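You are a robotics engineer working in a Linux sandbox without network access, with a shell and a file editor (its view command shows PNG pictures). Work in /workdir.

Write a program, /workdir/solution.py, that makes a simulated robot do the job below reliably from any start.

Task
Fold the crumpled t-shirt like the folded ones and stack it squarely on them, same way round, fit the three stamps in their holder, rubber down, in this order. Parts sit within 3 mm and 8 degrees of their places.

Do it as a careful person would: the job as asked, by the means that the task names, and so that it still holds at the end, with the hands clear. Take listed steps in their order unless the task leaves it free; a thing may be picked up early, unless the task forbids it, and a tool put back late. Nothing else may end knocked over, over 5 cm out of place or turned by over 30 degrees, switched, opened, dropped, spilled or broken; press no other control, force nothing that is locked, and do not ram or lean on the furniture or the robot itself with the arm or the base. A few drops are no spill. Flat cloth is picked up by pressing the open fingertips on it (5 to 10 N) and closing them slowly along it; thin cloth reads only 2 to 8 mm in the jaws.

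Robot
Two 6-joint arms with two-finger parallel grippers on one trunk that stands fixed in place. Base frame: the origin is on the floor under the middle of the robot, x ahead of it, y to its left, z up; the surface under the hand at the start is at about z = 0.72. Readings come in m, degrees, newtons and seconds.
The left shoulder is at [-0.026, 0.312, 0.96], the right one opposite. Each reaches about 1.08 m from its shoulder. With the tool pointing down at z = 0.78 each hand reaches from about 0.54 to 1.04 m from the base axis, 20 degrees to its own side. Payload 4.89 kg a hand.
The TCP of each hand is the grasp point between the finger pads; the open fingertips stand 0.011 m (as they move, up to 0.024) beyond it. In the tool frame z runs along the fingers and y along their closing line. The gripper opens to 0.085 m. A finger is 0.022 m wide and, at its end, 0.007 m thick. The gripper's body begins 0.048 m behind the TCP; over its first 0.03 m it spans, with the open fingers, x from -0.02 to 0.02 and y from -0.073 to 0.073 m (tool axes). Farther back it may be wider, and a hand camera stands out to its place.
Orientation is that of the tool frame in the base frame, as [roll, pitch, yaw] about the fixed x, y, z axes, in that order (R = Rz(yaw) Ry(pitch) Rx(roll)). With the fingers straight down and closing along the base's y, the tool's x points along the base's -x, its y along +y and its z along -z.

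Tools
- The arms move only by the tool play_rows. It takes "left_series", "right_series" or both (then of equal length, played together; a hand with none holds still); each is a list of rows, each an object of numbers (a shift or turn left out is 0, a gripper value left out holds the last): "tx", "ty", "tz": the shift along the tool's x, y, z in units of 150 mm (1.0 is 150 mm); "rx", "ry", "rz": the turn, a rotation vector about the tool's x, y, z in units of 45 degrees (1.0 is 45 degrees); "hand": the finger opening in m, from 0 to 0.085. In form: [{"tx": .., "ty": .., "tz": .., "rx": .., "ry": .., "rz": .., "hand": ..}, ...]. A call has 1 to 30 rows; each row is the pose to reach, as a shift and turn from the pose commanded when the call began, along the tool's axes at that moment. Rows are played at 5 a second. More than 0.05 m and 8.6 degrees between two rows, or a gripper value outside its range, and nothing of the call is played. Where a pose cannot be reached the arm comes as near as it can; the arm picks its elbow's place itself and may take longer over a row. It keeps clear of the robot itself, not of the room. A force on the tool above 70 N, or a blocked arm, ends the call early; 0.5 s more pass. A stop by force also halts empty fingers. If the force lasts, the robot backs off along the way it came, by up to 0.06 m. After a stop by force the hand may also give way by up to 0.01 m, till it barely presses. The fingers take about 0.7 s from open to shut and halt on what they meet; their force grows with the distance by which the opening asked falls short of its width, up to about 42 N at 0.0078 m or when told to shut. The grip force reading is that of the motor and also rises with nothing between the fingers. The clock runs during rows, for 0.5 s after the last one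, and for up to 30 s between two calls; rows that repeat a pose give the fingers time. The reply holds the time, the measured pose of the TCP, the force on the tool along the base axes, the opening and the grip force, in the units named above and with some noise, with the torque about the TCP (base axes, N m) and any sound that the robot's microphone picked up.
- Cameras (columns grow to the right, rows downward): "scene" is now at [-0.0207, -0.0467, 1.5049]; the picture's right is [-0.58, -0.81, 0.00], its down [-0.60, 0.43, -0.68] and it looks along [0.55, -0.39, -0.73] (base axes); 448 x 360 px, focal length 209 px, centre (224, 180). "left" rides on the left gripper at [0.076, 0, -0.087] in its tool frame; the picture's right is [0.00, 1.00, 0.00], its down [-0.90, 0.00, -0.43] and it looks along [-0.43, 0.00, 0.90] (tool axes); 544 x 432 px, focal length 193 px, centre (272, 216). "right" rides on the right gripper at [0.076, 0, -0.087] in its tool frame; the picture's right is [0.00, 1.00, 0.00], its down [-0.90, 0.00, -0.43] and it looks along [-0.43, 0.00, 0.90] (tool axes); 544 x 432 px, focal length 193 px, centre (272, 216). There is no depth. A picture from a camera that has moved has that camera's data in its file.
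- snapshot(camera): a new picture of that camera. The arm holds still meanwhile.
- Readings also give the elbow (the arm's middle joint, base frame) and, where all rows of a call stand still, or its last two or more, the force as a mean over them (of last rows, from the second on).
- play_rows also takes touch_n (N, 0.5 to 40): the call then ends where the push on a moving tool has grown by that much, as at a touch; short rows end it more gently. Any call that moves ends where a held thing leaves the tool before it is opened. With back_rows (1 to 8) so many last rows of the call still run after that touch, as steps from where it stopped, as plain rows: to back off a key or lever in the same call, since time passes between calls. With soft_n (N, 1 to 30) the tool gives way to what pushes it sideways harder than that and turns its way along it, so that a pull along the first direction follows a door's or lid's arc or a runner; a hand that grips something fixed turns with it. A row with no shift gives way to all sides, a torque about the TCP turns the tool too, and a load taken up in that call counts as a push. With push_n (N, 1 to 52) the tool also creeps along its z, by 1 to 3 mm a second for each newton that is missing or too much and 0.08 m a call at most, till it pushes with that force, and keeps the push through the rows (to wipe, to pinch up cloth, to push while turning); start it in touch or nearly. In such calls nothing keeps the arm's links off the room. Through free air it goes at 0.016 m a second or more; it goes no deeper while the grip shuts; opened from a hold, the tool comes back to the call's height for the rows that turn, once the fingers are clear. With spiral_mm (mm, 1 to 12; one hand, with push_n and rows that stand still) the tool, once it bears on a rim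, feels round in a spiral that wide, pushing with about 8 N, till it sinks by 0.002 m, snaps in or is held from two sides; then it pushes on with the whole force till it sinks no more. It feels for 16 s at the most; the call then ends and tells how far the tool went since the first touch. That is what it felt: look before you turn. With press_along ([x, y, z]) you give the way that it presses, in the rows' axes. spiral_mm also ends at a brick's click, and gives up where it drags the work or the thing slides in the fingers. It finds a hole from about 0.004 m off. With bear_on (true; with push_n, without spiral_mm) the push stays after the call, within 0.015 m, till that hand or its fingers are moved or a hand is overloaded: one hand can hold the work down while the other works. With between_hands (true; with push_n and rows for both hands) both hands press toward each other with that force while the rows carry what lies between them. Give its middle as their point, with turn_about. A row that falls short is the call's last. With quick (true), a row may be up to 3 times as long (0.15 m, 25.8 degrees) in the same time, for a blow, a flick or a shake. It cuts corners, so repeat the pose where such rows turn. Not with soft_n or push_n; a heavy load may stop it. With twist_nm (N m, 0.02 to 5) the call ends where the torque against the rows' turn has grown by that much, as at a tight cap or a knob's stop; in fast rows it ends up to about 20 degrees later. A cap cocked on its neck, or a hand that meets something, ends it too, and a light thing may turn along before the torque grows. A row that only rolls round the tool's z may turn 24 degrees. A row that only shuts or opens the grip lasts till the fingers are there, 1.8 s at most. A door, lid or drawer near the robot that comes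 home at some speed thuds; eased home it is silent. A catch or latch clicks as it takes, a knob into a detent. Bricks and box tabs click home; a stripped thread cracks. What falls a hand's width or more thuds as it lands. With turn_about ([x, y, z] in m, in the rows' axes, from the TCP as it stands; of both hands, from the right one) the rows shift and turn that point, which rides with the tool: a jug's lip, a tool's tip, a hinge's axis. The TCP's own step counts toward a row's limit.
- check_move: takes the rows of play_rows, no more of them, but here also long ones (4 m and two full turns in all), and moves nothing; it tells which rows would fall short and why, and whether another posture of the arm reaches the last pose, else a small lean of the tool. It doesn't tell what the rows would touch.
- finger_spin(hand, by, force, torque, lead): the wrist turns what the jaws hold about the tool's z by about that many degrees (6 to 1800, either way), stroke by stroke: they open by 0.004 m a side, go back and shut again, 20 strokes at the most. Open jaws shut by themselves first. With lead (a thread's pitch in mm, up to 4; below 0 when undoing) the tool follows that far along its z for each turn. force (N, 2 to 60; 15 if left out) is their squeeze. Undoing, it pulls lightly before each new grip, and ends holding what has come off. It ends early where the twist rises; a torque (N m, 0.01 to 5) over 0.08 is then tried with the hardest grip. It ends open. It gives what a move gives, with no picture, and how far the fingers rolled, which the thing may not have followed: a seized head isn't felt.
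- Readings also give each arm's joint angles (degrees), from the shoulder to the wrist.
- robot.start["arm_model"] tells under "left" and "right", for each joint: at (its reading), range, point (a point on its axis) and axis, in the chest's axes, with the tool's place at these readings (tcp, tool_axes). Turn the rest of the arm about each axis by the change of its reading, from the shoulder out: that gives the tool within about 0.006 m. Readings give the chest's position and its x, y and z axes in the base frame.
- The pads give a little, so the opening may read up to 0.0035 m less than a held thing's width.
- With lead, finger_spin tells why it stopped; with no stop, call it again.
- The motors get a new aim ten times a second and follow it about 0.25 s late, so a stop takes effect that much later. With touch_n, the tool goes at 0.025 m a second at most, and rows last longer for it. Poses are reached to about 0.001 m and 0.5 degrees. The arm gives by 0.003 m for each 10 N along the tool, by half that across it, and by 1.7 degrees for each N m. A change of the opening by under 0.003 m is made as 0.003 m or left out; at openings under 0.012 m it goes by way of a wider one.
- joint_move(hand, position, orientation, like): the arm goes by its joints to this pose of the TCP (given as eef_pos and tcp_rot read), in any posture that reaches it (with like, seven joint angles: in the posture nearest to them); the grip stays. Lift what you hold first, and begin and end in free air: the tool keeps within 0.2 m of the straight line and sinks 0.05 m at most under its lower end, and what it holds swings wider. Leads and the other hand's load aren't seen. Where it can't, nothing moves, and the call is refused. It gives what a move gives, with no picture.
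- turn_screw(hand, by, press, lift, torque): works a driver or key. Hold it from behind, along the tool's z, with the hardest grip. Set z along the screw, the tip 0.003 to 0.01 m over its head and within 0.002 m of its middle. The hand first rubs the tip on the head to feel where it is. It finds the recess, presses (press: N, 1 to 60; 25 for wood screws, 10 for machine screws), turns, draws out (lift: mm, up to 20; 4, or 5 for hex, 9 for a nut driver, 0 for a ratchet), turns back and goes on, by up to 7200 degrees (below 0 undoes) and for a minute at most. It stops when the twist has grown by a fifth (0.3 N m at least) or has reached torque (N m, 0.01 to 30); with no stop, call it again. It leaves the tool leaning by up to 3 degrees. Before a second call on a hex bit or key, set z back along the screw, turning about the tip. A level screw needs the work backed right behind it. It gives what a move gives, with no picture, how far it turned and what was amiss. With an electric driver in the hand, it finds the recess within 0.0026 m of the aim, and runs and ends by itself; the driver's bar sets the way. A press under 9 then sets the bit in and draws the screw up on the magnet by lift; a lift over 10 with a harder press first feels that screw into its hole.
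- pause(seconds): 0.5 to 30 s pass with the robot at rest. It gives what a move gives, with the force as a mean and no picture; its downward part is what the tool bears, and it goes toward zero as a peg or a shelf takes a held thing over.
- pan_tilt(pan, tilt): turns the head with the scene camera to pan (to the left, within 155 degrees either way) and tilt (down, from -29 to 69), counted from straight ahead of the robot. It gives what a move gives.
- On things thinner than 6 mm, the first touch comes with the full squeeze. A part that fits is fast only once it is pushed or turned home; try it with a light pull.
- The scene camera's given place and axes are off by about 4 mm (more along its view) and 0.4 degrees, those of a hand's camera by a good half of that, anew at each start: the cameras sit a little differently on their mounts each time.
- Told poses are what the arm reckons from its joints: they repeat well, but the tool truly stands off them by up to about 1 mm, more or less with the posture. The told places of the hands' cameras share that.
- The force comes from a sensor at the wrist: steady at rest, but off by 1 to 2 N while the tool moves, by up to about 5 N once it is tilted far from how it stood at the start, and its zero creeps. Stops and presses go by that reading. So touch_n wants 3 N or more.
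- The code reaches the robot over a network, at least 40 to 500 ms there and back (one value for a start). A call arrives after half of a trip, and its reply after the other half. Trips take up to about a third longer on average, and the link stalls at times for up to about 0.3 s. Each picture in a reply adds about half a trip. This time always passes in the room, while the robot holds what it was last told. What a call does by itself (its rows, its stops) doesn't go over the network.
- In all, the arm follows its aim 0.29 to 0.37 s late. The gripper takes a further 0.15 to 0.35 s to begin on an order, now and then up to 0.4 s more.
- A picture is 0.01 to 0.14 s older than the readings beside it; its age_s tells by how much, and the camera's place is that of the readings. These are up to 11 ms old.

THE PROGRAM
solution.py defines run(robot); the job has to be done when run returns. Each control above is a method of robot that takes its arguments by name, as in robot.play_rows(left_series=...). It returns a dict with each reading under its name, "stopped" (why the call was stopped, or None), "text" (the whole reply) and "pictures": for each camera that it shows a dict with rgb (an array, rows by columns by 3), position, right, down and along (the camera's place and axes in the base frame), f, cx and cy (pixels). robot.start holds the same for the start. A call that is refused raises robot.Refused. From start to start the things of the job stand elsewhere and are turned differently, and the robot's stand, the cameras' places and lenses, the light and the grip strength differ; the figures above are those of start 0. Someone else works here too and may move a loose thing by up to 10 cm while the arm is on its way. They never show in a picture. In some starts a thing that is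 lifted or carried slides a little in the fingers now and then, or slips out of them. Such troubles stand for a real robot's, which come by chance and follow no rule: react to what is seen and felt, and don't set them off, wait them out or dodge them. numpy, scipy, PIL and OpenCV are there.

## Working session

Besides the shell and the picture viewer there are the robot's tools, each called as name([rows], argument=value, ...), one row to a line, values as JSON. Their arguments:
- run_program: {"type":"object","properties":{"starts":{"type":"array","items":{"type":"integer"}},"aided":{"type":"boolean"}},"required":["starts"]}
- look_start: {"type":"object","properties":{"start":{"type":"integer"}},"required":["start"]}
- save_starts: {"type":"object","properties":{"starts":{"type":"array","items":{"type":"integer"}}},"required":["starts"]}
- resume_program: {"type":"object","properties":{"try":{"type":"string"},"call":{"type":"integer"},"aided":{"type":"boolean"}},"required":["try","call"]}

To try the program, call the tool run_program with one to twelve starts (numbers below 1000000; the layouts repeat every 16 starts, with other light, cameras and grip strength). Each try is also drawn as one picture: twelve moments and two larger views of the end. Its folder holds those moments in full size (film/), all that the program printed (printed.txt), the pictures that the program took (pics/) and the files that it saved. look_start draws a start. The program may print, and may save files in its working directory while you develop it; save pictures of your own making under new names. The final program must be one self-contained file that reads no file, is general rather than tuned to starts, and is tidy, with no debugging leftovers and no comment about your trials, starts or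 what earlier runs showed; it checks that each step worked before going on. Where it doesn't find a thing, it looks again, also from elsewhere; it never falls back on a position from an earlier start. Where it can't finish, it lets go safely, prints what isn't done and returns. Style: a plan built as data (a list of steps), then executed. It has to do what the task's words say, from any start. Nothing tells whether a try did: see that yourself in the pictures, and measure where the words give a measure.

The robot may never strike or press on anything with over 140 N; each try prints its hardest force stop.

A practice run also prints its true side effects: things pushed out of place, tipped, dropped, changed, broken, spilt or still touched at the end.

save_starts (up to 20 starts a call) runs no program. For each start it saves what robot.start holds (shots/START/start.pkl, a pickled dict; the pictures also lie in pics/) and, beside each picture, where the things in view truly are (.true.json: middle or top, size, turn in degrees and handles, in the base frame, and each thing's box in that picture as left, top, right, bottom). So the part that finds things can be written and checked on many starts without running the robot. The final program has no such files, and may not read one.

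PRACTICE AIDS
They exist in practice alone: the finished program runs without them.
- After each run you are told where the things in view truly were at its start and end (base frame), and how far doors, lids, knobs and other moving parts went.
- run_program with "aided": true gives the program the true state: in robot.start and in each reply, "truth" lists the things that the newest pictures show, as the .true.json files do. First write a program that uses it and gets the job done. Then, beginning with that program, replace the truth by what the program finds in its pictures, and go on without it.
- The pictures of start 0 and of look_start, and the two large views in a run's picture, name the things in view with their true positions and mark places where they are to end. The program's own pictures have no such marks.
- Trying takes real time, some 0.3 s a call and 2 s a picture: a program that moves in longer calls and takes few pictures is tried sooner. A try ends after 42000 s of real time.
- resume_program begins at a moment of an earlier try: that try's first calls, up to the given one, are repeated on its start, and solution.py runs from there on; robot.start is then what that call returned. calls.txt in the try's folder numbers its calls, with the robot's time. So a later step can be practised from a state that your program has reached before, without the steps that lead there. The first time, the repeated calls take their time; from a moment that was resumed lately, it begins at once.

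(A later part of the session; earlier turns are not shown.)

```bash
cd /workdir; cat src/d_room.py src/e_ways.py src/f_worker.py
```

```text
# ---------------------------------------------------------------- the room

ROOM_GRID = Grid((0.1, -1.3), (1.3, 1.3), 0.008)
TALL_Z = 1.0
PILE_Z = 0.762


class Room:
    """Where the tables are clear, where tall things stand and where shirts and the holder may lie."""

    def __init__(self, views):
        self.grid = grid = ROOM_GRID
        plain, seen = [view.plain() for view in views], sum(view.seen for view in views)

        def agreed(colour):
            return sum(colour(view) for view in views) >= np.maximum(1, 0.55 * seen)

        self.table = grid.opened(grid.grown(sum(plain) >= np.clip(seen, 1, 2), 0.021), 0.04)
        self.shirts = self.on_table(grid.closed(agreed(View.blue), 0.02), 0.01)
        self.holders = self.on_table(grid.closed(agreed(View.orange), 0.01), 0.004)
        shirts, holders = joined(self.shirts, grid), joined(self.holders, grid)
        bare = [mask & self.table | view.blue() & grid.grown(shirts, 0.05) for view, mask in zip(views, plain)]
        tall = self.tall(views, bare) & ~grid.grown(shirts | holders, 0.075)
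        self.tall_distance = -grid.depth(joined(blobs(grid, tall, 0.007), grid))
        self.litter = agreed(View.wooden) & ~grid.grown(shirts, 0.01)
        self.clear = self.vacant = self.clear_depth = None
        self.chance = np.random.default_rng(0)

    def on_table(self, mask, least_area):
        pieces = [ndimage.binary_fill_holes(piece) for piece in blobs(self.grid, mask, least_area)]
        return [piece for piece in pieces if self.table[self.grid.ring(piece, 0.03, 0.12)].mean() > 0.15]

    def tall(self, views, bare):
        """Places behind clear table over which no camera sees through to bare table."""
        grid, solid = self.grid, np.zeros_like(self.table)
        for z in np.arange(0.86, TALL_Z, 0.02):
            through = np.zeros_like(solid)
            for view, mask in zip(views, bare):
                eye = vec(*view.picture["position"])
                behind = eye[:2] + (grid.points - eye[:2]) * (eye[2] - TABLE_Z) / (eye[2] - z)
                through |= grid.read(grid.grown(mask, 0.015), behind) > 0.5
            solid |= ~through
        nearer = [grid.points - unit(grid.points) * step for step in np.arange(0.05, 0.4, 0.05)]
        return grid.opened(solid & ~self.table & (grid.read(self.table, nearer).max(0) > 0.5), 0.012)

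    def settle(self, pile, heap):
        """Counts the table under the crumpled shirt as clear, but not that round the pile and small things."""
        grid = self.grid
        table = self.table | grid.grown(heap, 0.07) & hull(self.table & grid.grown(heap, 0.2))
        self.clear = table & ~grid.grown(pile | self.litter, 0.015)
        self.vacant = grid.closed(table, 0.08) & ~grid.grown(pile | joined(self.holders, grid), 0.02)
        self.clear_depth = grid.depth(self.clear)

    def note(self, taken=(), put=()):
        """Notes the spots from which stamps are taken, and those where stamps are put."""
        for spot in taken:
            self.clear |= self.vacant & (norm(self.grid.points - spot) < 0.075)
        for spot in put:
            self.clear &= norm(self.grid.points - spot) > 0.04
        self.clear_depth = self.grid.depth(self.clear)

    def middle(self, piece):
        return self.grid.points[piece].mean(0)

    def tall_distance_at(self, points):
        return np.maximum(self.grid.read(self.tall_distance, points, 1.0), 0)

    def clearance(self, points):
        return self.grid.read(self.clear_depth, points, -1.0)

    def margins(self, shape, places):
        """How far a flat shape keeps within clear table at each place."""
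        middle = (np.min(shape, 0) + np.max(shape, 0)) / 2
        rings = [resampled(middle + (shape - middle) * size, 0.04)[0] for size in (1.0, 0.8, 0.6, 0.4, 0.15)]
        return self.clearance(placed(np.vstack(rings), places[:, None])).min(-1)

    def places(self, shape, count, angles=np.arange(-180, 180, 10.0)):
        """Places at which a flat shape lies on clear table, and its margin at each."""
        spots = self.grid.points[::2, ::2][self.clear_depth[::2, ::2] > 0.08]
        spots = spots[np.max([norm(spots - foot) for foot in ARM_FOOT.values()], 0) < 1.0]
        if not len(spots):
            raise Setback("no clear table is within reach")
        origins = spots[:, None] - turned((np.min(shape, 0) + np.max(shape, 0)) / 2, angles)
        places = np.dstack([origins, np.broadcast_to(angles, origins.shape[:2])]).reshape(-1, 3)
        margins, scatter = self.margins(shape, places), self.chance.uniform(0, 0.03, len(places))
        best = fitting(margins)
        best = best[np.argsort(-np.minimum(margins, 0.03)[best] - scatter[best])[:count]]
        return places[best], margins[best]


def fitting(margins):
    """The indices of the positive margins, or of the widest ones where there are hardly any such."""
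    return np.flatnonzero(margins > min(0.0, margins.max() - 0.012))


def varied(places, margins, count):
    """The indices of the places with the widest margins, with no more of one angle than is worth it."""
    order = np.argsort(-margins)
    ranks = np.tril(abs(places[order, 2][:, None] - places[order, 2]) < 5).sum(1)
    return order[np.argsort(0.15 * ranks / count - margins[order])[:count]]


# ---------------------------------------------------------------- finding room for the arms
# A track is a row of poses of the closed fingertips, and begins where they take hold. Choices of
# tracks come as an array (choice, track, pose, 6). A way gives each track a hand and its TCP poses.
# A margin is the distance by which something keeps within its limits.

PARKED = {hand: pose((0.02, 0.77 * SIDE[hand]), 1.2, 60 * SIDE[hand]) for hand in HANDS}
DODGES = np.vstack([lean * heading(np.arange(0, 360, 90)) for lean in (16, 32)])
PINCH_LEAN = 12
AMPLE, ENOUGH, BARELY, HARDLY = 0.06, -0.003, -0.008, -0.015
BERTH, TRAVEL_BERTH = 0.017, 0.04
RISES = ((0.93, ()), (1.07, ()), (0.93, HANDS[:1]), (0.93, HANDS[1:]), (0.93, HANDS), (1.23, ()))
BETWEEN = 4

Way = namedtuple("Way", "poses margin")


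def tracks_at(tracks, places):
    """Tracks given in a thing's own frame, for each of its places."""
    tracks, places = np.asarray(tracks), np.reshape(places, (-1, 1, 1, 3))
    return pose(placed(tracks[..., :2], places), tracks[..., 2], tracks[..., 3] + places[..., 2],
                turned(tracks[..., 4:], places[..., 2]))


def chained(*parts):
    """Tracks put together from their parts; a part with one choice goes with all choices of the others."""
    parts = [np.array(part, ndmin=4) for part in parts]
    count = max(len(part) for part in parts)
    return np.concatenate([np.broadcast_to(part, (count, *part.shape[1:])) for part in parts], 2)


def soft_least(*margins):
    margins = np.clip(np.broadcast_arrays(*margins, AMPLE), -1, 1)
    return -0.012 * np.log(np.exp(-margins / 0.012).sum(0))


def filled(hand, poses, pivots=None):
    """The poses with others in between, on arcs round the pivots or else round the arm's foot."""
    facing = 0.0 if pivots is None else 90 * SIDE[hand]
    pivots = np.broadcast_to(ARM_FOOT[hand] if pivots is None else pivots, poses[:, :2].shape)
    out = poses[:, :2] - pivots
    columns = [*pivots.T, norm(out), wrap(bearing(out) - facing) + facing, *poses[:, 2:].T]
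    steps = np.arange((len(poses) - 1) * BETWEEN + 1) / BETWEEN
    x, y, radius, angle, *rest = (np.interp(steps, np.arange(len(poses)), column) for column in columns)
    return np.column_stack([np.stack([x, y], -1) + radius[:, None] * heading(angle), *rest])


def arm_margin(room, hand, p, berth=BERTH):
    """The arm's margin to its limits, to the trunk and, beyond the berth, to tall things."""
    stretch, links = posture(hand, p).stretch, arm_links(hand, p)
    margins = [STRETCH_LIMIT + 0.01 - stretch, stretch - STRETCH_LEAST, 0.002 * (ROLL_LIMIT - abs(roll(hand, p))),
               clear_of_itself(links)]
    if room:
        spots = np.moveaxis(np.linspace(links[..., :7, 0, :], links[..., :7, 1, :], 7), 0, -3)
        gaps = np.hypot(room.tall_distance_at(spots[..., :2]), np.maximum(spots[..., 2] - TALL_Z, 0)) - LINK_RADII[:7]
        margins.append(gaps.min((-1, -2)) - berth)
    return np.min(margins, 0)


def both_margin(room, poses, berth=BERTH):
    poses = {**PARKED, **poses}
    apart = arms_apart(poses["left"], poses["right"])
    return np.minimum(apart, np.minimum(*(arm_margin(room, hand, poses[hand], berth) for hand in HANDS)))


def finely(poses):
    """The poses on the straight steps through each hand's row of poses."""
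    return {hand: np.linspace(p[:-1], p[1:], 5, axis=1).reshape(-1, 6) for hand, p in poses.items()}


def closing_way(p):
    """The way in which the outer finger closes at a pinch; the fingers lean a little that way."""
    line = heading(p[..., 3] + 90)
    return line * np.sign(np.round(dot(line, p[..., 4:]), 3))


def with_approach(poses):
    """The poses of a track, after that from which its pinch begins."""
    first = poses[..., :1, :]
    return np.concatenate([first + pose(-0.02 * closing_way(first), 0.02), poses], -2)


def margin_along(room, poses):
    return both_margin(room, finely({hand: with_approach(p) for hand, p in poses.items()})).min()


def hand_poses(room, hand, tracks, role, flip, dodge, pinch_too=vec(0)):
    """One hand's TCP poses for one track of each choice, and their margins; a dodge is added to its lean."""
    tips = tracks[:, role]
    poses = tips.copy()
    if dodge is not None:
        sideways = heading(tips[:, 0, 3])
        poses[:, 0, 4:] += sideways * np.clip(0.7 * dot(sideways, dodge), -PINCH_LEAN, PINCH_LEAN) * pinch_too[:, None]
        poses[:, 1:, 4:] += dodge
    for _ in range(2):
        poses[..., :3] = tips[..., :3] - fingertip(0) * pointing(poses)
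        if dodge is not None:
            poses[:, 1:] = within_reach(hand, poses[:, 1:])
    poses[..., 3] += flip
    if tracks.shape[1] == 2:
        across = wrap(bearing(SIDE[hand] * (tips - tracks[:, 1 - role])) - 90)
        poses[..., 3] = np.unwrap(poses[..., 3] - across, period=360) + across
        poses[..., 3] -= 360 * np.round(roll(hand, poses).mean(-1, keepdims=True) / 360)
    else:
        poses[..., 3] -= 360 * np.round(roll(hand, poses) / 360)
    awkward = 0.0004 * norm(poses[..., 4:] - tips[..., 4:]).max(-1) + 0.00003 * abs(roll(hand, poses)).max(-1)
    awkward += 0.0001 * abs(np.diff(poses[..., 3])).sum(-1)
    return poses, np.minimum(arm_margin(room, hand, with_approach(poses)).min(-1), AMPLE - awkward)


def dodging_poses(room, hand, tracks, role, flip, wanted):
    """The same, with the hand leaning out of the way where room is tight; at the pinch it leans sideways only."""
    poses, margins = hand_poses(room, hand, tracks, role, flip, vec(0, 0))
    tight = np.flatnonzero((-0.08 < margins) & (margins < wanted))
    at_pinch = arm_margin(room, hand, with_approach(poses[tight, :1])).min(-1) < wanted - 0.005
    outwards = tracks[tight, role, -1, :2] - tracks[tight, role - 1, -1, :2]
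    for dodge in DODGES if len(tight) else ():
        leaning, gains = hand_poses(room, hand, tracks[tight], role, flip, dodge, at_pinch)
        if tracks.shape[1] == 2:
            gains = np.minimum(gains, norm(outwards) - 0.11 - 0.0042 * unit(outwards) @ dodge)
        better = gains > margins[tight] + 0.005
        poses[tight[better]], margins[tight[better]] = leaning[better], np.minimum(gains[better], wanted + 0.004)
    return poses, margins


def ways_for(room, tracks, wanted, may_lean=True):
    """All choices of tracks, for each way of sharing them out to the hands and of turning these."""
    for order in itertools.permutations(HANDS, tracks.shape[1]):
        variants = [[dodging_poses(room, hand, tracks, role, flip, wanted) if may_lean else
                     hand_poses(room, hand, tracks, role, flip, None) for flip in (0, 180)]
                    for role, hand in enumerate(order)]
        for chosen in itertools.product(*variants):
            poses, margins = dict(zip(order, (p for p, _ in chosen))), [margin for _, margin in chosen]
            hopeful, apart = np.min(margins, 0) > -0.04, np.full(len(tracks), -0.2)
            both = {**PARKED, **{hand: p[hopeful] for hand, p in poses.items()}}
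            apart[hopeful] = arms_apart(both["left"], both["right"]).min(-1)
            yield Way(poses, soft_least(*margins, apart))


def margins_of(room, tracks):
    """The best margin that each choice of tracks has."""
    return np.max([way.margin for way in ways_for(room, tracks, 0.022)], 0)


def best_way(room, tracks, merits=AMPLE, may_lean=True):
    """The best way through one of the choices, filled in; merits are other margins of the choices."""
    ways = list(ways_for(room, np.asarray(tracks), 0.01, may_lean))
    scores = soft_least([way.margin for way in ways], merits)
    best = (-np.inf, None)
    for index in np.argsort(-scores, axis=None)[:25]:
        variant, choice = np.unravel_index(index, scores.shape)
        poses = {hand: p[choice] for hand, p in ways[variant].poses.items()}
        pivots = sum(poses.values())[:, :2] / 2 if len(poses) == 2 else None
        poses = {hand: filled(hand, p, pivots) for hand, p in poses.items()}
        if may_lean:
            poses = {hand: np.vstack([p[:1], within_reach(hand, p[1:])]) for hand, p in poses.items()}
        margin = margin_along(room, poses)
        best = max(best, (soft_least(margin, scores[variant, choice]), Way(poses, margin)), key=lambda pair: pair[0])
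    way = best[1]
    if may_lean and -0.03 < way.margin < ENOUGH:
        poses = {hand: np.vstack([way.poses[hand][0], p[1:]]) for hand, p in eased(room, way.poses, 6)[0].items()}
        way = max(way, Way(poses, margin_along(room, poses)), key=lambda way: way.margin)
    return way


def hand_clearance(hand, p):
    """How far a leaning hand keeps above the pile or, when it is lower than that, above its own fingertips."""
    lowest = (arm_links(hand, p)[..., :5, :, 2].min(-1) - LINK_RADII[:5]).min(-1)
    return lowest - np.minimum(p[..., 2] + fingertip(0) * pointing(p)[..., 2], PILE_Z + 0.02) + 0.01


def pivoted(p, turns):
    """The poses p turned about the fingertips: round the vertical, sideways and along the closing line."""
    change = pose((0, 0), 0, turns[..., 0], turned(turns[..., 1:], p[..., 3]))
    change[..., :3] = fingertip(0) * (pointing(p) - pointing(p + change))
    return p + change


def eased(room, poses, swing):
    """The hands' poses, pivoted as far as it takes to have room and no farther, and what these are worth."""
    chance, count, shape = np.random.default_rng(0), len(next(iter(poses.values()))), (50, 1, len(poses), 3)
    turns, limits = np.zeros(3), np.array([(10, PINCH_LEAN, 0)] + [(45, 80, 60)] * (count - 1))[:, None]
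    for size in np.geomspace(swing, 1, 16):
        steps = size * chance.standard_normal(shape) * (chance.random(shape) < 0.4)
        tried = np.clip(turns + np.vstack([0 * steps[:1], steps]), -limits, limits)
        both = {hand: pivoted(p, tried[..., k, :]) for k, (hand, p) in enumerate(poses.items())}
        margins = np.min([both_margin(room, both), *(hand_clearance(hand, p) for hand, p in both.items())], 0)
        worth = np.minimum(margins, 0.012) - 0.004 * np.sum((tried / np.maximum(limits, 1)) ** 2, (-1, -2))
        turns = tried[worth.argmax(0), np.arange(count)]
    return {hand: pivoted(p, turns[:, k]) for k, (hand, p) in enumerate(poses.items())}, worth.max(0)


def leaning_poses(room, tracks):
    """The best poses along two tracks, with hands that may lean far; the second step bows out round the shoulders."""
    ways = [eased(room, {hand: p[0] for hand, p in way.poses.items()}, 30) for way in ways_for(room, tracks, 0, False)]
    poses, _ = max(ways, key=lambda way: way[1].min() + way[1][0] + way[1][-1])
    pivots = sum(poses.values())[:, :2] / 2
    bow = 0.08 * np.sin(np.pi * np.clip(np.arange((len(pivots) - 1) * BETWEEN + 1) / BETWEEN - 1, 0, 1))
    return {hand: filled(hand, p, pivots) + np.outer(bow, pose((1, 0), 0)) for hand, p in poses.items()}


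def above(hand, p, height, slant):
    """The pose p taken up to this height, on a slant towards the arm's foot."""
    rise, inwards = max(0, height - p[2]), ARM_FOOT[hand] - p[:2]
    return within_reach(hand, p + pose(np.clip(norm(inwards) - 0.38, 0, slant * rise) * unit(inwards), rise))


def shortfall(room, poses, leeway):
    """By how much a route lacks the leeway; near its ends it need not have more room than these have."""
    poses = finely(poses)
    margins = both_margin(room, poses, TRAVEL_BERTH)
    wanted = [margins[end] + 0.2 * np.min([norm(p[:, :3] - p[end, :3]) + (norm(p[-1] - p[0]) < 1) for p in poses.values()], 0)
              for end in (0, -1)]
    return np.max(np.minimum(leeway, np.minimum(*wanted)) - margins)


def route(room, here, goals, leeway):
    """Rows of poses for both hands through free air: the plainest route that has room."""
    best = (np.inf, None)
    for plainest in range(3):
        for height, slanting in RISES if room else RISES[-1:]:
            up, over = ({hand: above(hand, p, height, 3 * (hand in slanting)) for hand, p in ends.items()}
                        for ends in (here, goals))
            detours = ([[]],
                       [[{**up, hand: over[hand]}] for hand in HANDS],
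                       [[{**up, hand: PARKED[hand]}, {**over, hand: PARKED[hand]}] for hand in HANDS] + [[PARKED]])
            for detour in detours[plainest]:
                stations = [here, up, *detour, over, goals]
                poses = {hand: filled(hand, np.array([station[hand] for station in stations])) for hand in HANDS}
                poses = {hand: np.vstack([within_reach(hand, p[:-1]), p[-1:]]) for hand, p in poses.items()}
                best = min(best, (shortfall(room, poses, leeway), poses), key=lambda pair: pair[0])
                if best[0] < 0.006:
                    return poses
    leaning = {hand: np.vstack([here[hand], p[1:-1], goals[hand]]) for hand, p in eased(room, best[1], 10)[0].items()}
    return leaning if shortfall(room, leaning, leeway) < best[0] else best[1]


def legs_of(poses, speed, first=0, last=-1, gaps={}):
    """The legs through filled poses, from one of the original poses to a later one."""
    stations = range(0, len(next(iter(poses.values()))), BETWEEN)
    return [Leg({hand: p[i + 1] for hand, p in poses.items()}, speed, gaps) for i in range(stations[first], stations[last])]


# ---------------------------------------------------------------- looking and handling

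CAMERA_BACK = 0.076
FULL_GAP = 0.016
PINCH_PUSH = 6
VANTAGES = [(0.40, 0.80, 1.28), (0.62, 0.72, 1.22), (0.62, 0.25, 1.25), (0.42, 0.22, 1.28),
            (0.30, 0.90, 1.25), (0.50, 0.50, 1.32), (0.75, 0.45, 1.15)]


class Worker(Arms):
    """The two arms, and what is known of the room and the things in it."""

    def __init__(self, robot):
        super().__init__(robot)
        self.vantages, self.overviews = itertools.cycle(VANTAGES), {"left": [], "right": [], "scene": []}
        self.room = self.pile = self.holder = self.flat_places = None
        self.shirt_near = self.shirt_angle = self.heart_end = self.cloth = None
        self.stamps_near, self.combed = {}, set()
        self.way, self.leeway, self.setbacks = None, 0.015, 0

    def move(self, *legs):
        """Plays the legs; if they end early, the arms are given more room from then on."""
        reply = self.play(*legs)
        if cut_short(reply):
            self.leeway += 0.0 if "left the tool" in reply["text"] else 0.01
            raise Setback(f"a move ended early ({reply['stopped'] or 'out of reach'})")

    def travel(self, goals, gaps={}):
        """Takes hands through free air to these poses; a hand that has none is parked."""
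        poses = route(self.room, {hand: self.pose(hand) for hand in HANDS}, {**PARKED, **goals}, self.leeway)
        self.move(*legs_of(poses, BRISK, 0, 1), *legs_of(poses, FAST, 1, -2, gaps), *legs_of(poses, BRISK, -2, -1, gaps))

    def view(self, hand, middle, z, half, cell):
        return View(self.snapshot(hand), Grid(middle - half, middle + half, cell), z, self.gap(hand))

    def look(self, middle, height, z=TABLE_Z, half=0.42, cell=0.002, turn=0):
        """A view of the place from the hand that gets over it best."""
        choices = []
        for hand, lean in itertools.product(HANDS, range(0, 60, 5)):
            outwards = unit(middle - ARM_FOOT[hand])
            p = pose(middle, z, bearing(outwards) / 2 + turn, outwards * lean)
            p[:3] -= height * pointing(p)
            choices.append((min(both_margin(self.room, {hand: p}), 0.03) - 0.0003 * lean, hand, p))
        _, hand, p = max(choices, key=lambda choice: choice[0])
        self.travel({hand: p}, {hand: OPEN})
        return self.view(hand, middle, z, half, cell)

    def look_closely(self, middle, z, half, cell, yaw=90.0):
        """Two views from straight above and from opposite sides, so that the camera's errors cancel."""
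        choices = []
        for hand, turn in itertools.product(HANDS, range(-75, 91, 15)):
            yaws = yaw + turn + vec(0, 180)
            poses = pose(middle + CAMERA_BACK * heading(yaws), z + 0.115, yaws)
            poses[:, 3] -= 360 * np.round(roll(hand, poses) / 360)
            choices.append((min(both_margin(self.room, {hand: poses}).min(), 0.03) - 0.0003 * abs(turn), hand, poses))
        _, hand, poses = max(choices, key=lambda choice: choice[0])
        for p in sorted(poses, key=lambda p: abs(p[3] - self.pose(hand)[3])):
            self.travel({hand: p}, {hand: OPEN})
            yield self.view(hand, middle, z, half, cell)

    def pinch(self, way, span=0.04):
        """Presses the open fingertips on the cloth's edge and closes them along it, the inner one resting."""
        todo = {hand: poses[0] for hand, poses in way.poses.items()}
        inwards = {hand: pose(closing_way(p), 0) for hand, p in todo.items()}
        for attempt in range(3):
            down = {hand: raised(p, 0.003 + fingertip(span) - fingertip(0)) + inwards[hand] * (0.008 * attempt - span / 2)
                    for hand, p in todo.items()}
            if attempt == 0:
                over = [{hand: within_reach(hand, raised(p, by)) for hand, p in down.items()} for by in (0.05, 0.035, 0.02)]
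                self.travel(max(over, key=lambda poses: min(both_margin(self.room, poses), 0)), dict.fromkeys(todo, span))
                self.move(Leg(down, 0.1))
                self.check_cloth_unmoved(next(iter(todo)))
                self.way, self.cloth, self.heart_end = way, None, None
            else:
                self.move(grip_leg(todo, span), Leg({hand: raised(p, 0.02) for hand, p in down.items()}, GENTLE),
                          Leg(down, 0.1))
            rest = {hand: self.aim(hand) for hand in todo}
            closing = [Leg({hand: p + inwards[hand] * span / 2 * share for hand, p in rest.items()}, span / 1.1,
                           dict.fromkeys(todo, span * (1 - share))) for share in (1 / 3, 2 / 3, 1)]
            self.play(*[grip_leg(todo, span)] * 3, *closing, grip_leg(todo, 0.0), push_n=PINCH_PUSH)
            if max(map(self.gap, todo)) > FULL_GAP:
                self.move(grip_leg(todo, 0.0))
            if max(map(self.gap, todo)) > FULL_GAP:
                raise Setback("the fingers met something hard")
            todo = {hand: p for hand, p in todo.items() if self.gap(hand) < EMPTY_GAP}
            if not todo:
                return
        raise Setback("the fingers caught no cloth")

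    def check_cloth_unmoved(self, hand):
        cloth, view = self.cloth, self.view(hand, self.pose(hand)[:2], self.cloth.view.z, 0.09, 0.003)
        depth, unprinted = (cloth.grid.read(cloth.grid.depth(mask), view.grid.points)
                            for mask in (cloth.mask, ~cloth.mask | cloth.view.blue()))
        gone = view.seen & (depth > 0.012) & (unprinted > 0.045) & (view.red_blue > -0.1)
        come = view.blue() & (depth < -0.03) & (from_pile(self, view.grid.points) > 0.04)
        if view.grid.area(gone | come) > 0.001 * (1 + 2 * self.setbacks):
            raise Setback("the shirt no longer lies as it was seen")

    def carry(self, *legs):
        """Moves what the hands hold, and makes sure that they still do."""
        self.move(*legs)
        if not all(map(self.holds, self.way.poses)):
            raise Setback("it slipped out of the fingers")

    def release(self, by=0.026, sweep=0.0):
        """Opens the fingers, sweeps on to comb down what they held, and draws them back along themselves."""
        poses, self.way = self.way.poses, None
        for length in np.linspace(sweep, 0, 4):
            swept = {hand: self.aim(hand) + pose(length * unit(p[-1, :2] - p[-2, :2]), 0) for hand, p in poses.items()}
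            if both_margin(self.room, swept) > ENOUGH:
                break
        back = {hand: p - np.append(0.04 * pointing(p), np.zeros(3)) for hand, p in swept.items()}
        exits, _ = eased(self.room, {hand: np.array([swept[hand], p, raised(p, 0.05)]) for hand, p in back.items()}, 12)
        back, up = ({hand: p[k] for hand, p in exits.items()} for k in (1, 2))
        self.move(Leg({}, gaps={hand: min(self.gap(hand) + by, OPEN) for hand in poses}), Leg(swept, 0.08),
                  Leg(back, 0.12), Leg(up if both_margin(self.room, up) > ENOUGH else back, BRISK))

    def let_go(self):
        """Sets down whatever is still held: at the end of its way if that is near, else back where it lay."""
        self.cloth = None
        if not self.way:
            return
        poses = self.way.poses
        off = sum(norm(p[:, :3] - self.pose(hand)[:3]) for hand, p in poses.items()) / len(poses)
        if off[-1] > 0.04 and any(map(self.holds, poses)):
            self.shirt_near = np.mean([p[0, :2] for p in poses.values()], 0)
            with contextlib.suppress(Setback):
                self.play(*[Leg({hand: raised(p[i], 0.006) for hand, p in poses.items()}, GENTLE)
                            for i in range(off.argmin(), -1, -1)])
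        with contextlib.suppress(Setback):
            self.release(0.02)
```

```bash
cd /workdir; cat src/h_spread.py; sed -n 205,262p runs/026_start89/log.txt | cut -c1-260
```

```text
# ---------------------------------------------------------------- steps: spreading the shirt out

PINCH_DEPTH = 0.03
DROP, USUAL_SLACK = 0.31, 0.08
MIRRORS = np.array([(1, 1), (1, -1)])

Hold = namedtuple("Hold", "corner inwards length")
HEM_HOLD = Hold(vec(-SHIRT_LENGTH, 0.125), vec(1, 0), 0.41)
SLACK_HOLD = Hold(vec(-SHIRT_LENGTH, 0.1), vec(1, 0), 0.41)
SHOULDER_HOLD = Hold(vec(-0.041, 0.122), vec(-0.92, -0.39), 0.37)


def pinch_pose(edge, inwards, depth=PINCH_DEPTH, z=TABLE_Z):
    """Where the fingertips meet when they take an edge; they lean a little towards the cloth."""
    return pose(edge + depth * inwards, z + 0.002, bearing(inwards) - 90, 3 * inwards)


def lay_track(end, yaw, along, length, lean=30, rest=0.014, drag=0.04, z=TABLE_Z):
    """Lays hanging cloth of this length down by drawing it along; its leading face comes to lie below."""
    behind = vec(length + drag, length + drag - 0.02, (length + drag + 0.05) / 2, 0.07, 0)
    heights = vec(length + 0.04, length - 0.01, length / 2 + 0.02, 0.05, rest)
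    return pose(end - behind[:, None] * along, z + heights, yaw, np.outer(vec(0, 0, 0.35, 0.7, 1), -lean * along))


def lay_down(work, poses, first, sweep=0.0):
    """Follows a way that ends with a lay track, and lets go."""
    work.carry(*legs_of(poses, BRISK, first, -5))
    work.shirt_near = np.mean([p[::BETWEEN][[-4, -1], :2] for p in poses.values()], (0, 1))
    work.move(*legs_of(poses, 0.3, -5, -2), *legs_of(poses, GENTLE, -2))
    work.release(sweep=sweep)


def lifted_ends(starts):
    """Tracks from pinches at the two ends of a drawn-out shirt up, and apart till it is taut."""
    line = unit(starts[::-1, :2] - starts[:, :2])
    lifts = pose(starts[:, :2] + 0.015 * line, TABLE_Z + DROP + 0.08, bearing(line) - 90)
    return np.stack([starts, lifts, lifts - pose(USUAL_SLACK / 2 * line, 0)], 1)


def draw_out(work, cloth, starts, span=0.04):
    """Lifts the shirt by the first of these pinches that is in reach, and draws it out, the print's heart to the left."""
    length = 0.49
    places, clear = work.room.places(mirrored([(0.06, 0.04), (-length, 0.11)]), 1200)
    next_holds = [lifted_ends(np.array([pinch_pose(vec(0, 0), vec(-1, 0)), pinch_pose(vec(-length, y), vec(1, 0))]))
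                  for y in (0.07, -0.07)]
    fitness = soft_least(clear + 0.02, *(margins_of(work.room, tracks_at(hold, places)) for hold in next_holds))
    lay = lay_track(vec(0, 0), 90, vec(1, 0), length, lean=20, drag=0.0)
    lay[0, 2] += 0.05
    for start in starts:
        by_leaf = cloth.print and (start[:2] - cloth.print.middle) @ turned(cloth.print.collarwards, -90) > 0.1
        foot_distances = [norm(places[:, :2] - foot) + 9 * (norm(start[:2] - foot) > 1.0) for foot in ARM_FOOT.values()]
        upright = 0.2 * (1.15 - np.min(foot_distances, 0))
        merits = soft_least(fitness, upright, (-0.07 if by_leaf else 0.07) * heading(places[:, 2])[:, 1])
        good = np.argsort(-merits)[:150]
        first = [[start, pose(start[:2], lay[0, 2], start[3])]]
        way = best_way(work.room, chained(first, tracks_at([lay], places[good])), merits[good])
        if way.margin > ENOUGH:
            work.pinch(way, span)
            lay_down(work, way.poses, 0)
            return True
    return False


def by_tip(work, cloth):
    """Draws the shirt out by a cuff, or else by whatever stands out."""
    cuff, tips = cloth.find(CUFF), cloth.tips()[:6]
    if cuff.share > 0.92:
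        tips = np.vstack([cloth.nearest(cuff.at((-0.108, 0.236))), tips])
    return draw_out(work, cloth, [pinch_pose(tip, unit(cloth.inwards(tip) + unit(cloth.middle - tip)), 0.035)
                                  for tip in tips if work.room.clearance(tip) > -0.03])


def onward_margins(work, places, face_up):
    """The margins for taking a shirt, laid down broadside at these places, by its hem to where it is folded."""
    hem = tracks_at([[pinch_pose(vec(-0.33, y), vec(1, 0))] for y in (0.125, -0.125)], places)
    flat_place = work.flat_places[0][0]
    lay = tracks_at(flat_tracks(HEM_HOLD, face_up), flat_place)
    turn = abs(wrap(places[:, 2] + 180 * face_up - flat_place[2]))
    return soft_least(margins_of(work.room, chained(hem, lay[:, :, -1:])) + 0.01, 0.0006 * (90 - turn))


def broadside_way(work, cloth, ends):
    """The best way from pinches at the two ends up, apart and down; the first end is taken for the heart's."""
    first = lifted_ends(np.array([pinch_pose(end, unit(cloth.inwards(end) + unit(far - end)))
                                  for end, far in (ends, ends[::-1])]))
    half = norm(first[0, -1, :2] - first[1, -1, :2]) / 2
    places, clear = work.room.places(mirrored([(0.03, half + 0.01), (-0.17, 0.19), (-0.34, 0.14)]), 1500)
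    lays = [lay_track(vec(0, y), -90 - 90 * np.sign(y), vec(1, 0), DROP, 0, 0.012, 0.01) for y in (half, -half)]
    choices, merits = [], []
    for face_up in (True, False):
        fitness = soft_least(clear + 0.02, onward_margins(work, places, face_up))
        good = np.argsort(-fitness)[:120]
        choices.append(chained(first if face_up else first[::-1], tracks_at(lays, places[good])))
        merits.append(fitness[good])
    return best_way(work.room, np.vstack(choices), np.concatenate(merits))


def by_ends(work, cloth):
    """Pulls a drawn-out shirt taut between its ends, and lays it down broadside."""
    ends = cloth.ends()
    if norm(ends[0] - ends[1]) < 0.38 or cloth.area > 0.7 * SHIRT_AREA:
        return False
    ways = (broadside_way(work, cloth, pair) for pair in (ends, ends[::-1]))
    way = next((way for way in ways if way.margin > ENOUGH), None)
    if not way:
        return False
    work.pinch(way)
    work.carry(*legs_of(way.poses, BRISK, 0, 1))
    wider = pull_taut(work) - 0.015 - USUAL_SLACK
    outwards = {hand: unit(way.poses[hand][:, :2] - way.poses[other(hand)][:, :2]) for hand in HANDS}
    lay_down(work, {hand: p + pose(outwards[hand] * wider / 2, 0) for hand, p in way.poses.items()}, 2)
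    work.heart_end = min(way.poses.values(), key=lambda p: norm(p[0, :2] - ends[0]))[-1, :2]
    return True


def pull_taut(work):
    """Draws the hands apart till the cloth between them pulls, and tells how far that was."""
    here = {hand: work.pose(hand) for hand in HANDS}
    apart = {hand: p + pose(0.09 * unit(p[:2] - here[other(hand)][:2]), 0) for hand, p in here.items()}
    work.play(Leg(apart, 0.05), touch_n=3)
    return sum(norm(work.pose(hand)[:2] - p[:2]) for hand, p in here.items())


def flat_tracks(hold, face_up):
    """Tracks, in the shirt's own frame, that lay it on its face from a hold at two corners."""
    along = vec(-np.sign(hold.inwards[0]), 0)
    return [lay_track((corner + PINCH_DEPTH * inwards) * (1, -1 if face_up else 1),
                      bearing(inwards) - 90 + 180 * face_up, along, hold.length, 10, 0.011)
            for corner, inwards in zip(hold.corner * MIRRORS, hold.inwards * MIRRORS)]


def lay_flat(work, cloth, hold, corners, angle):
    """Lifts the shirt by two corners of one end, and lays it down where it can be folded."""
    if cloth.print or hold is not HEM_HOLD or work.heart_end is None:
        face_up = bool(cloth.print) and cloth.print.collarwards @ heading(angle) > 0
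    else:
        face_up = (work.heart_end - corners.mean(0)) @ heading(angle + 90) > 0
    onwards, firsts = np.sign(hold.inwards[0]) * heading(angle), []
    for corner, inwards in zip(corners, turned(hold.inwards * MIRRORS, angle)):
        start = pinch_pose(cloth.edge(corner, inwards, 0.015), inwards)
        firsts.append([start, pose(start[:2] + 0.08 * onwards, TABLE_Z + hold.length + 0.06, start[3])])
    places, fitness = work.flat_places
    way = best_way(work.room, chained(firsts, tracks_at(flat_tracks(hold, face_up), places)), fitness)
    if way.margin < BARELY:
        return False
    work.pinch(way)
    work.combed.clear()
    lay_down(work, way.poses, 0, 0.045 * face_up)
    return True


def by_edge(work, cloth, shape, hold):
    fit = cloth.find(shape)
    found = fit.share > 0.93 and cloth.area > 0.45 * SHIRT_AREA
    return found and lay_flat(work, cloth, hold, fit.at(hold.corner * MIRRORS), fit.place[2])


def by_hem(work, cloth):
    return by_edge(work, cloth, HEM, HEM_HOLD)


def by_shoulders(work, cloth):
    return by_edge(work, cloth, SHOULDERS, SHOULDER_HOLD)


def by_corner(work, cloth):
    """Takes a shirt that lies in a triangle by the slack edge at its narrow tip, which is the hem."""
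    edge = cloth.slack_edge()
    if not edge or cloth.area < 0.5 * SHIRT_AREA:
        return False
    tip, along = edge
    angle = bearing(along) + 90 * np.sign((cloth.middle - tip) @ turned(along, 90))
    corners = tip + 0.13 * along + turned(vec(0, SLACK_HOLD.corner[1]) * MIRRORS, angle)
    return lay_flat(work, cloth, SLACK_HOLD, corners, angle)


def off_pile(work):
    """Draws a shirt that lies on the pile back onto the table."""
    work.cloth = stack_seen(work)
    collar = pinch_pose(placed(vec(-0.012, 0), work.pile), -heading(work.pile[2]), 0.045, PILE_Z)
    if not draw_out(work, work.cloth, [collar], 0.06):
        raise Setback("the shirt is out of reach")


def back_of(cloth):
    """The fit of a shirt that lies spread out on its face, or None."""
    fit = not cloth.print and cloth.area > 0.8 * SHIRT_AREA and cloth.find(BODY)
    return fit if fit and fit.share > 0.95 else None


def rolled_sides(cloth, place):
    """The sides on which the shoulder is rolled under."""
    depths = cloth.grid.read(cloth.grid.depth(cloth.mask), placed(vec(-0.058, 0.155) * MIRRORS, place))
    return vec(1, -1)[depths < -0.018]


def by_sleeve(work, cloth):
    """Draws a sleeve out from under the body, where its cuff shows."""
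    fit = back_of(cloth)
    for side in rolled_sides(cloth, fit.place) if fit else ():
        outline = unplaced(cloth.outline, fit.place)
        out = np.where(abs(outline[:, 0] + 0.17) < 0.09, side * outline[:, 1], 0)
        start = pinch_pose(outline[out > out.max() - 0.004].mean(0), vec(0, -side), 0.018)
        track = [start, raised(start, 0.012), pose((-0.125, 0.215 * side), TABLE_Z + 0.012, start[3])]
        way = best_way(work.room, tracks_at([track], fit.place))
        if out.max() > 0.162 and way.margin > ENOUGH:
            work.pinch(way)
            work.move(*legs_of(way.poses, 0.1))
            work.release()
            return True
    return False


def doubled_sides(cloth, place):
    """The sides on which the sleeve lies doubled back on top: short, with a sharp corner at the shoulder."""
    x, y = unplaced(cloth.outline, place).T

    def reach(side, level_x):
        return (side * y * (abs(x - level_x) < 0.028)).max()

    return [side for side in (1, -1) if reach(side, -0.06) > reach(side, -0.176) + 0.015 and (side * y).max() < 0.205]


def by_combing(work, cloth):
    """Combs a sleeve that lies doubled back outwards with shut fingers."""
    fit = back_of(cloth)
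    for side in doubled_sides(cloth, fit.place) if fit else ():
        ends = np.array([(-0.08, 0.085), (-0.12, 0.25)]) * (1, side)
        outwards = unit(ends[1] - ends[0])
        way = best_way(work.room, tracks_at([pose(ends, TABLE_Z + 0.007, bearing(outwards) - 90, 15 * outwards)], fit.place))
        if way.margin > ENOUGH and side not in work.combed:
            (hand, poses), = way.poses.items()
            work.combed.add(side)
            work.travel({hand: raised(poses[0], 0.04)}, {hand: 0.0})
            work.cloth = None
            work.move(Leg({hand: poses[0]}, 0.1), *legs_of(way.poses, 0.15), Leg({hand: raised(poses[-1], 0.04)}, GENTLE))
            return True
    return False


def is_smooth(cloth, fit):
    creased = cloth.creased(fit.place, vec(-0.39, -0.1), vec(-0.06, 0.1))
    sleeves_out = not len(rolled_sides(cloth, fit.place)) and not doubled_sides(cloth, fit.place)
    return fit.bend() < 0.02 and creased < 0.065 and sleeves_out


HOLDS = (*[by_sleeve] * 2, *[by_combing] * 5, *[by_hem] * 3, by_shoulders, *[by_corner] * 2, by_ends, by_tip)
SMOOTHING = (by_sleeve, by_combing, by_hem)


def spread_shirt(work):
    """Takes the best hold that the shirt offers, again and again, till it lies flat on its face within reach."""
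    holds = list(HOLDS)
    for _ in range(20):
        cloth = find_shirt(work)
        if not cloth:
            off_pile(work)
            continue
        fit = back_of(cloth)
        wanted = BARELY if holds.count(by_hem) > 1 else BARELY + ENOUGH
        foldable = fit and folding_margins(work.room, fit.place, unplaced(cloth.outline, fit.place)) > wanted
        worthwhile = holds if not foldable else [] if is_smooth(cloth, fit) else [h for h in SMOOTHING if h in holds]
        hold = next((hold for hold in dict.fromkeys(worthwhile) if hold(work, cloth)), None)
        if hold is by_tip:
            holds = list(HOLDS)
        elif hold:
            holds.remove(hold)
        elif foldable:
            work.shirt_angle = fit.place[2]
            return
        else:
            raise Setback("the shirt offers no hold within reach")
    raise Setback("the shirt will not lie flat")
143 look left=17 right=17 real 11 t 436.9  l [0.5085, 0.3137, 1.2572] F[-0.3, -0.2, -0.8] g0.0851/0.1 r [0.0222, -0.7703, 1.1995] F[1.1, 0.7, -0.4] g0.0287/0.0
144 snap left find_shirt-look 0.88 0.748
  # back_of find ['BODY'] 1.00 [   0.308    0.191 -144.92 ] area 0.93 print False cpu 1.9
  # spread_shirt folding_margins -0.008 cpu 1.3
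  # back_of find ['BODY'] 1.00 [   0.308    0.191 -144.92 ] area 0.93 print False cpu 1.8
  # back_of find ['BODY'] 1.00 [   0.308    0.191 -144.92 ] area 0.93 print False cpu 1.8
  # by_edge find ['HEM'] 1.00 [   0.307    0.19  -144.914] area 0.93 print False cpu 0.7
  # lay_flat best_way -0.090 rfar@0.0:-70,rtall@6.0:-9 {'right': ([0.71, 0.31, 0.75, -54.91], [0.68, 0.35, 0.75, -41.45, 21.61, 27.55]), 'left': ([0.55, 0.52, 0.75, -54.91], [0.5, 0.53, 0.75, -41.45, -6.62, -7.5])} cpu 0.7
  # lay_flat best_way -0.103 rfar@0.0:-82,rtall@6.0:-25 {'right': ([0.68, 0.35, 0.75, 125.09], [0.67, 0.31, 0.75, 123.82, 11.0, 17.39]), 'left': ([0.56, 0.51, 0.75, -54.91], [0.57, 0.49, 0.75, -56.18, -8.31, -5.57])} cpu 0.6
  # by_tip find ['CUFF'] 0.83 [   0.346    0.32  -177.291] area 0.93 print False cpu 0.3
  # draw_out best_way 0.036 lfar@1.0:38,ltall@0.0:54 {'left': ([0.72, 0.31, 0.75, -96.03], [0.47, 0.46, 0.76, -10.0, -3.47, -19.7])} cpu 0.5
145 pinch left=8 right=8 real 45 t 456.8  l [0.737, 0.3107, 0.7982] F[-0.5, -0.3, 0.1] g0.0403/0.0 r [0.0194, -0.7697, 1.2008] F[0.3, 0.8, 0.4] g0.0287/0.1
146 pinch left=4 real 13 t 458.2  l [0.7354, 0.3071, 0.747] F[-0.4, -0.1, 0.1] g0.0403/0.0
147 snap left pinch-check_cloth_unmoved 0.88 0.748
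148 pinch left=8 push_=6 real 47 t 460.6  l [0.7166, 0.3092, 0.746] F[1.2, -0.2, 5.2] g0.0023/38.6
149 carry left=17 real 76 t 464.8  l [0.3882, -0.0338, 1.3245] F[-0.5, 0.0, -0.6] g0.0023/38.8
150 lay_down left=15 real 81 t 468.6  l [0.4728, 0.4567, 0.7568] F[-2.2, -1.2, -0.3] g0.0023/39.3
151 release left=5 real 25 t 471.0  l [0.4751, 0.4706, 0.8453] F[-1.9, -0.3, -0.8] g0.0284/0.0
152 look left=7 right=7 real 5 t 473.1  l [0.4333, 0.221, 1.2587] F[-0.1, 0.9, -0.6] g0.0848/0.0 r [0.0202, -0.7702, 1.2001] F[0.6, 0.1, 0.5] g0.0287/0.0
153 snap left find_shirt-look 0.6 0.754
  # by_edge find ['HEM'] 0.74 [  0.116   0.179 173.125] area 0.62 print False cpu 0.7
  # by_edge find ['SHOULDERS'] 0.86 [ 0.561  0.13  -7.384] area 0.62 print False cpu 0.5
  # lay_flat best_way 0.020 apart@6.0:20,rself@6.0:24 {'left': ([0.5, 0.41, 0.75, 59.46], [0.53, 0.45, 0.75, 10.51, 1.82, -9.83]), 'right': ([0.4, 0.23, 0.75, 59.46], [0.34, 0.4, 0.75, 10.51, 1.82, 22.17])} cpu 1.0
154 pinch left=20 right=20 real 15 t 480.3  l [0.4812, 0.4138, 0.7958] F[-0.7, 0.1, 0.3] g0.0396/0.1 r [0.3806, 0.2429, 0.7952] F[0.5, 0.7, 0.7] g0.0396/0.0
155 pinch left=4 right=4 real 17 t 481.7  l [0.4827, 0.4173, 0.7469] F[-0.2, 0.3, 0.6] g0.0399/0.1 r [0.3813, 0.2445, 0.7484] F[-0.1, 0.2, 2.6] g0.0399/0.1
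156 snap left pinch-check_cloth_unmoved 0.6 0.754
157 pinch left=8 right=8 push_=6 real 75 t 484.8  l [0.5007, 0.4065, 0.7465] F[-1.7, 0.6, 4.5] g0.004/15.3 r [0.3989, 0.2348, 0.7481] F[-1.0, 0.8, 4.9] g0.0033/10.4
158 carry left=14 right=14 real 151 t 488.2  l [0.6141, 0.0044, 1.195] F[-0.9, 0.5, -0.1] g0.0036/13.9 r [0.421, -0.0475, 1.1891] F[-0.2, 0.2, -1.4] g0.0026/8.7
159 lay_down left=13 right=13 real 142 t 491.6  l [0.5339, 0.4482, 0.7537] F[-0.9, 0.0, 0.1] g0.0036/13.8 r [0.3371, 0.3971, 0.7516] F[0.3, -0.1, 0.5] g0.0026/9.5
160 release left=5 right=5 real 53 t 494.1  l [0.5324, 0.4546, 0.8428] F[-1.2, 0.3, -0.6] g0.0297/0.0 r [0.3357, 0.3821, 0.8383] F[0.0, 0.5, -0.6] g0.0287/0.1
161 look left=21 right=21 real 11 t 500.0  l [0.4746, 0.2122, 1.2594] F[-0.5, 0.5, -0.1] g0.0851/0.0 r [0.0179, -0.7707, 1.1976] F[0.6, -0.1, 0.7] g0.0287/0.1
162 snap left find_shirt-look 0.49 0.762
  # by_edge find ['HEM'] 0.79 [  0.495   0.019 -79.272] area 0.50 print False cpu 0.9
  # by_edge find ['SHOULDERS'] 0.85 [  0.387   0.13  -95.533] area 0.50 print False cpu 0.8
  # lay_flat best_way -0.006 apart@4.0:-6,rself@0.2:10 {'left': ([0.54, 0.41, 0.75, 10.76], [0.62, 0.43, 0.75, -17.56, -3.02, -9.53]), 'right': ([0.34, 0.37, 0.75, 10.76], [0.42, 0.47, 0.75, -17.56, 10.2, 22.87])} cpu 3.1
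163 pinch left=19 right=19 real 27 t 511.4  l [0.5359, 0.4304, 0.7972] F[-0.7, 0.1, 0.0] g0.0399/0.0 r [0.3371, 0.3711, 0.8007] F[0.5, 0.2, -0.2] g0.0396/0.0
      ['right hand out of reach, approached as far as the arm can: row 19 (row 19: the arm would meet the other arm; short by 0.022 m and 1.0 degrees)']
PRINT spread the shirt out on its face: a move ended early (out of reach)
164 look left=18 right=18 real 16 t 517.5  l [0.399, 0.2939, 1.2587] F[-0.5, 0.5, -0.6] g0.0851/0.0 r [0.0215, -0.7706, 1.1997] F[0.4, -0.1, -0.6] g0.0396/0.1
165 snap left find_shirt-look 0.49 0.762
  # by_edge find ['HEM'] 0.80 [  0.496   0.018 -79.21 ] area 0.50 print False cpu 0.8
  # by_edge find ['SHOULDERS'] 0.88 [  0.398   0.13  -92.796] area 0.50 print False cpu 0.8
  # lay_flat best_way -0.007 apart@4.0:-6,rself@0.2:8 {'left': ([0.54, 0.43, 0.75, 11.64], [0.62, 0.43, 0.75, -17.56, -3.02, -9.53]), 'right': ([0.34, 0.39, 0.75, 11.64], [0.42, 0.47, 0.75, -17.56, 10.2, 22.87])} cpu 2.9
166 pinch left=19 right=19 real 24 t 528.7  l [0.5306, 0.4472, 0.7971] F[-0.7, 0.2, -0.2] g0.0396/0.2 r [0.3333, 0.3967, 0.7988] F[-0.3, 0.6, 0.3] g0.0396/0.0
      ['right hand out of reach, approached as far as the arm can: row 19 (row 19: the arm would meet the other arm; short by 0.009 m and 1.0 degrees)']
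PRINT spread the shirt out on its face: a move ended early (out of reach)
167 look left=19 right=19 real 14 t 534.8  l [0.3996, 0.2913, 1.2579] F[-0.6, -0.3, -0.2] g0.0851/0.1 r [0.0175, -0.7674, 1.2033] F[-0.1, 0.3, -0.1] g0.0396/0.1
168 snap left find_shirt-look 0.49 0.762
  # by_edge find ['HEM'] 0.79 [  0.496   0.018 -79.279] area 0.50 print False cpu 0.9
  # by_edge find ['SHOULDERS'] 0.86 [  0.401   0.129 -92.05 ] area 0.50 print False cpu 0.8
  # lay_flat best_way -0.006 apart@4.0:-6,rself@0.2:10 {'left': ([0.54, 0.41, 0.75, 10.95], [0.62, 0.43, 0.75, -17.56, -3.02, -9.53]), 'right': ([0.34, 0.37, 0.75, 10.95], [0.42, 0.47, 0.75, -17.56, 10.2, 22.87])} cpu 3.1
169 pinch left=19 right=19 real 22 t 545.1  l [0.535, 0.4299, 0.7974] F[-0.5, 0.1, -0.3] g0.0399/0.1 r [0.3357, 0.3687, 0.8019] F[0.5, 0.4, 0.2] g0.0396/0.2
      ['right hand out of reach, approached as far as the arm can: row 19 (row 19: the arm would meet the other arm; short by 0.023 m and 2.0 degrees)']
PRINT spread the shirt out on its face: a move ended early (out of reach)
170 look left=22 right=22 real 14 t 551.3  l [0.3991, 0.2916, 1.2589] F[0.0, 0.3, -0.5] g0.0851/0.1 r [0.0136, -0.7707, 1.1939] F[0.1, 0.5, 0.5] g0.0396/0.0
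171 snap left find_shirt-look 0.49 0.762
  # by_edge find ['HEM'] 0.79 [  0.497   0.018 -78.735] area 0.50 print False cpu 0.7
  # by_edge find ['SHOULDERS'] 0.86 [  0.389   0.13  -94.895] area 0.50 print False cpu 0.5
```

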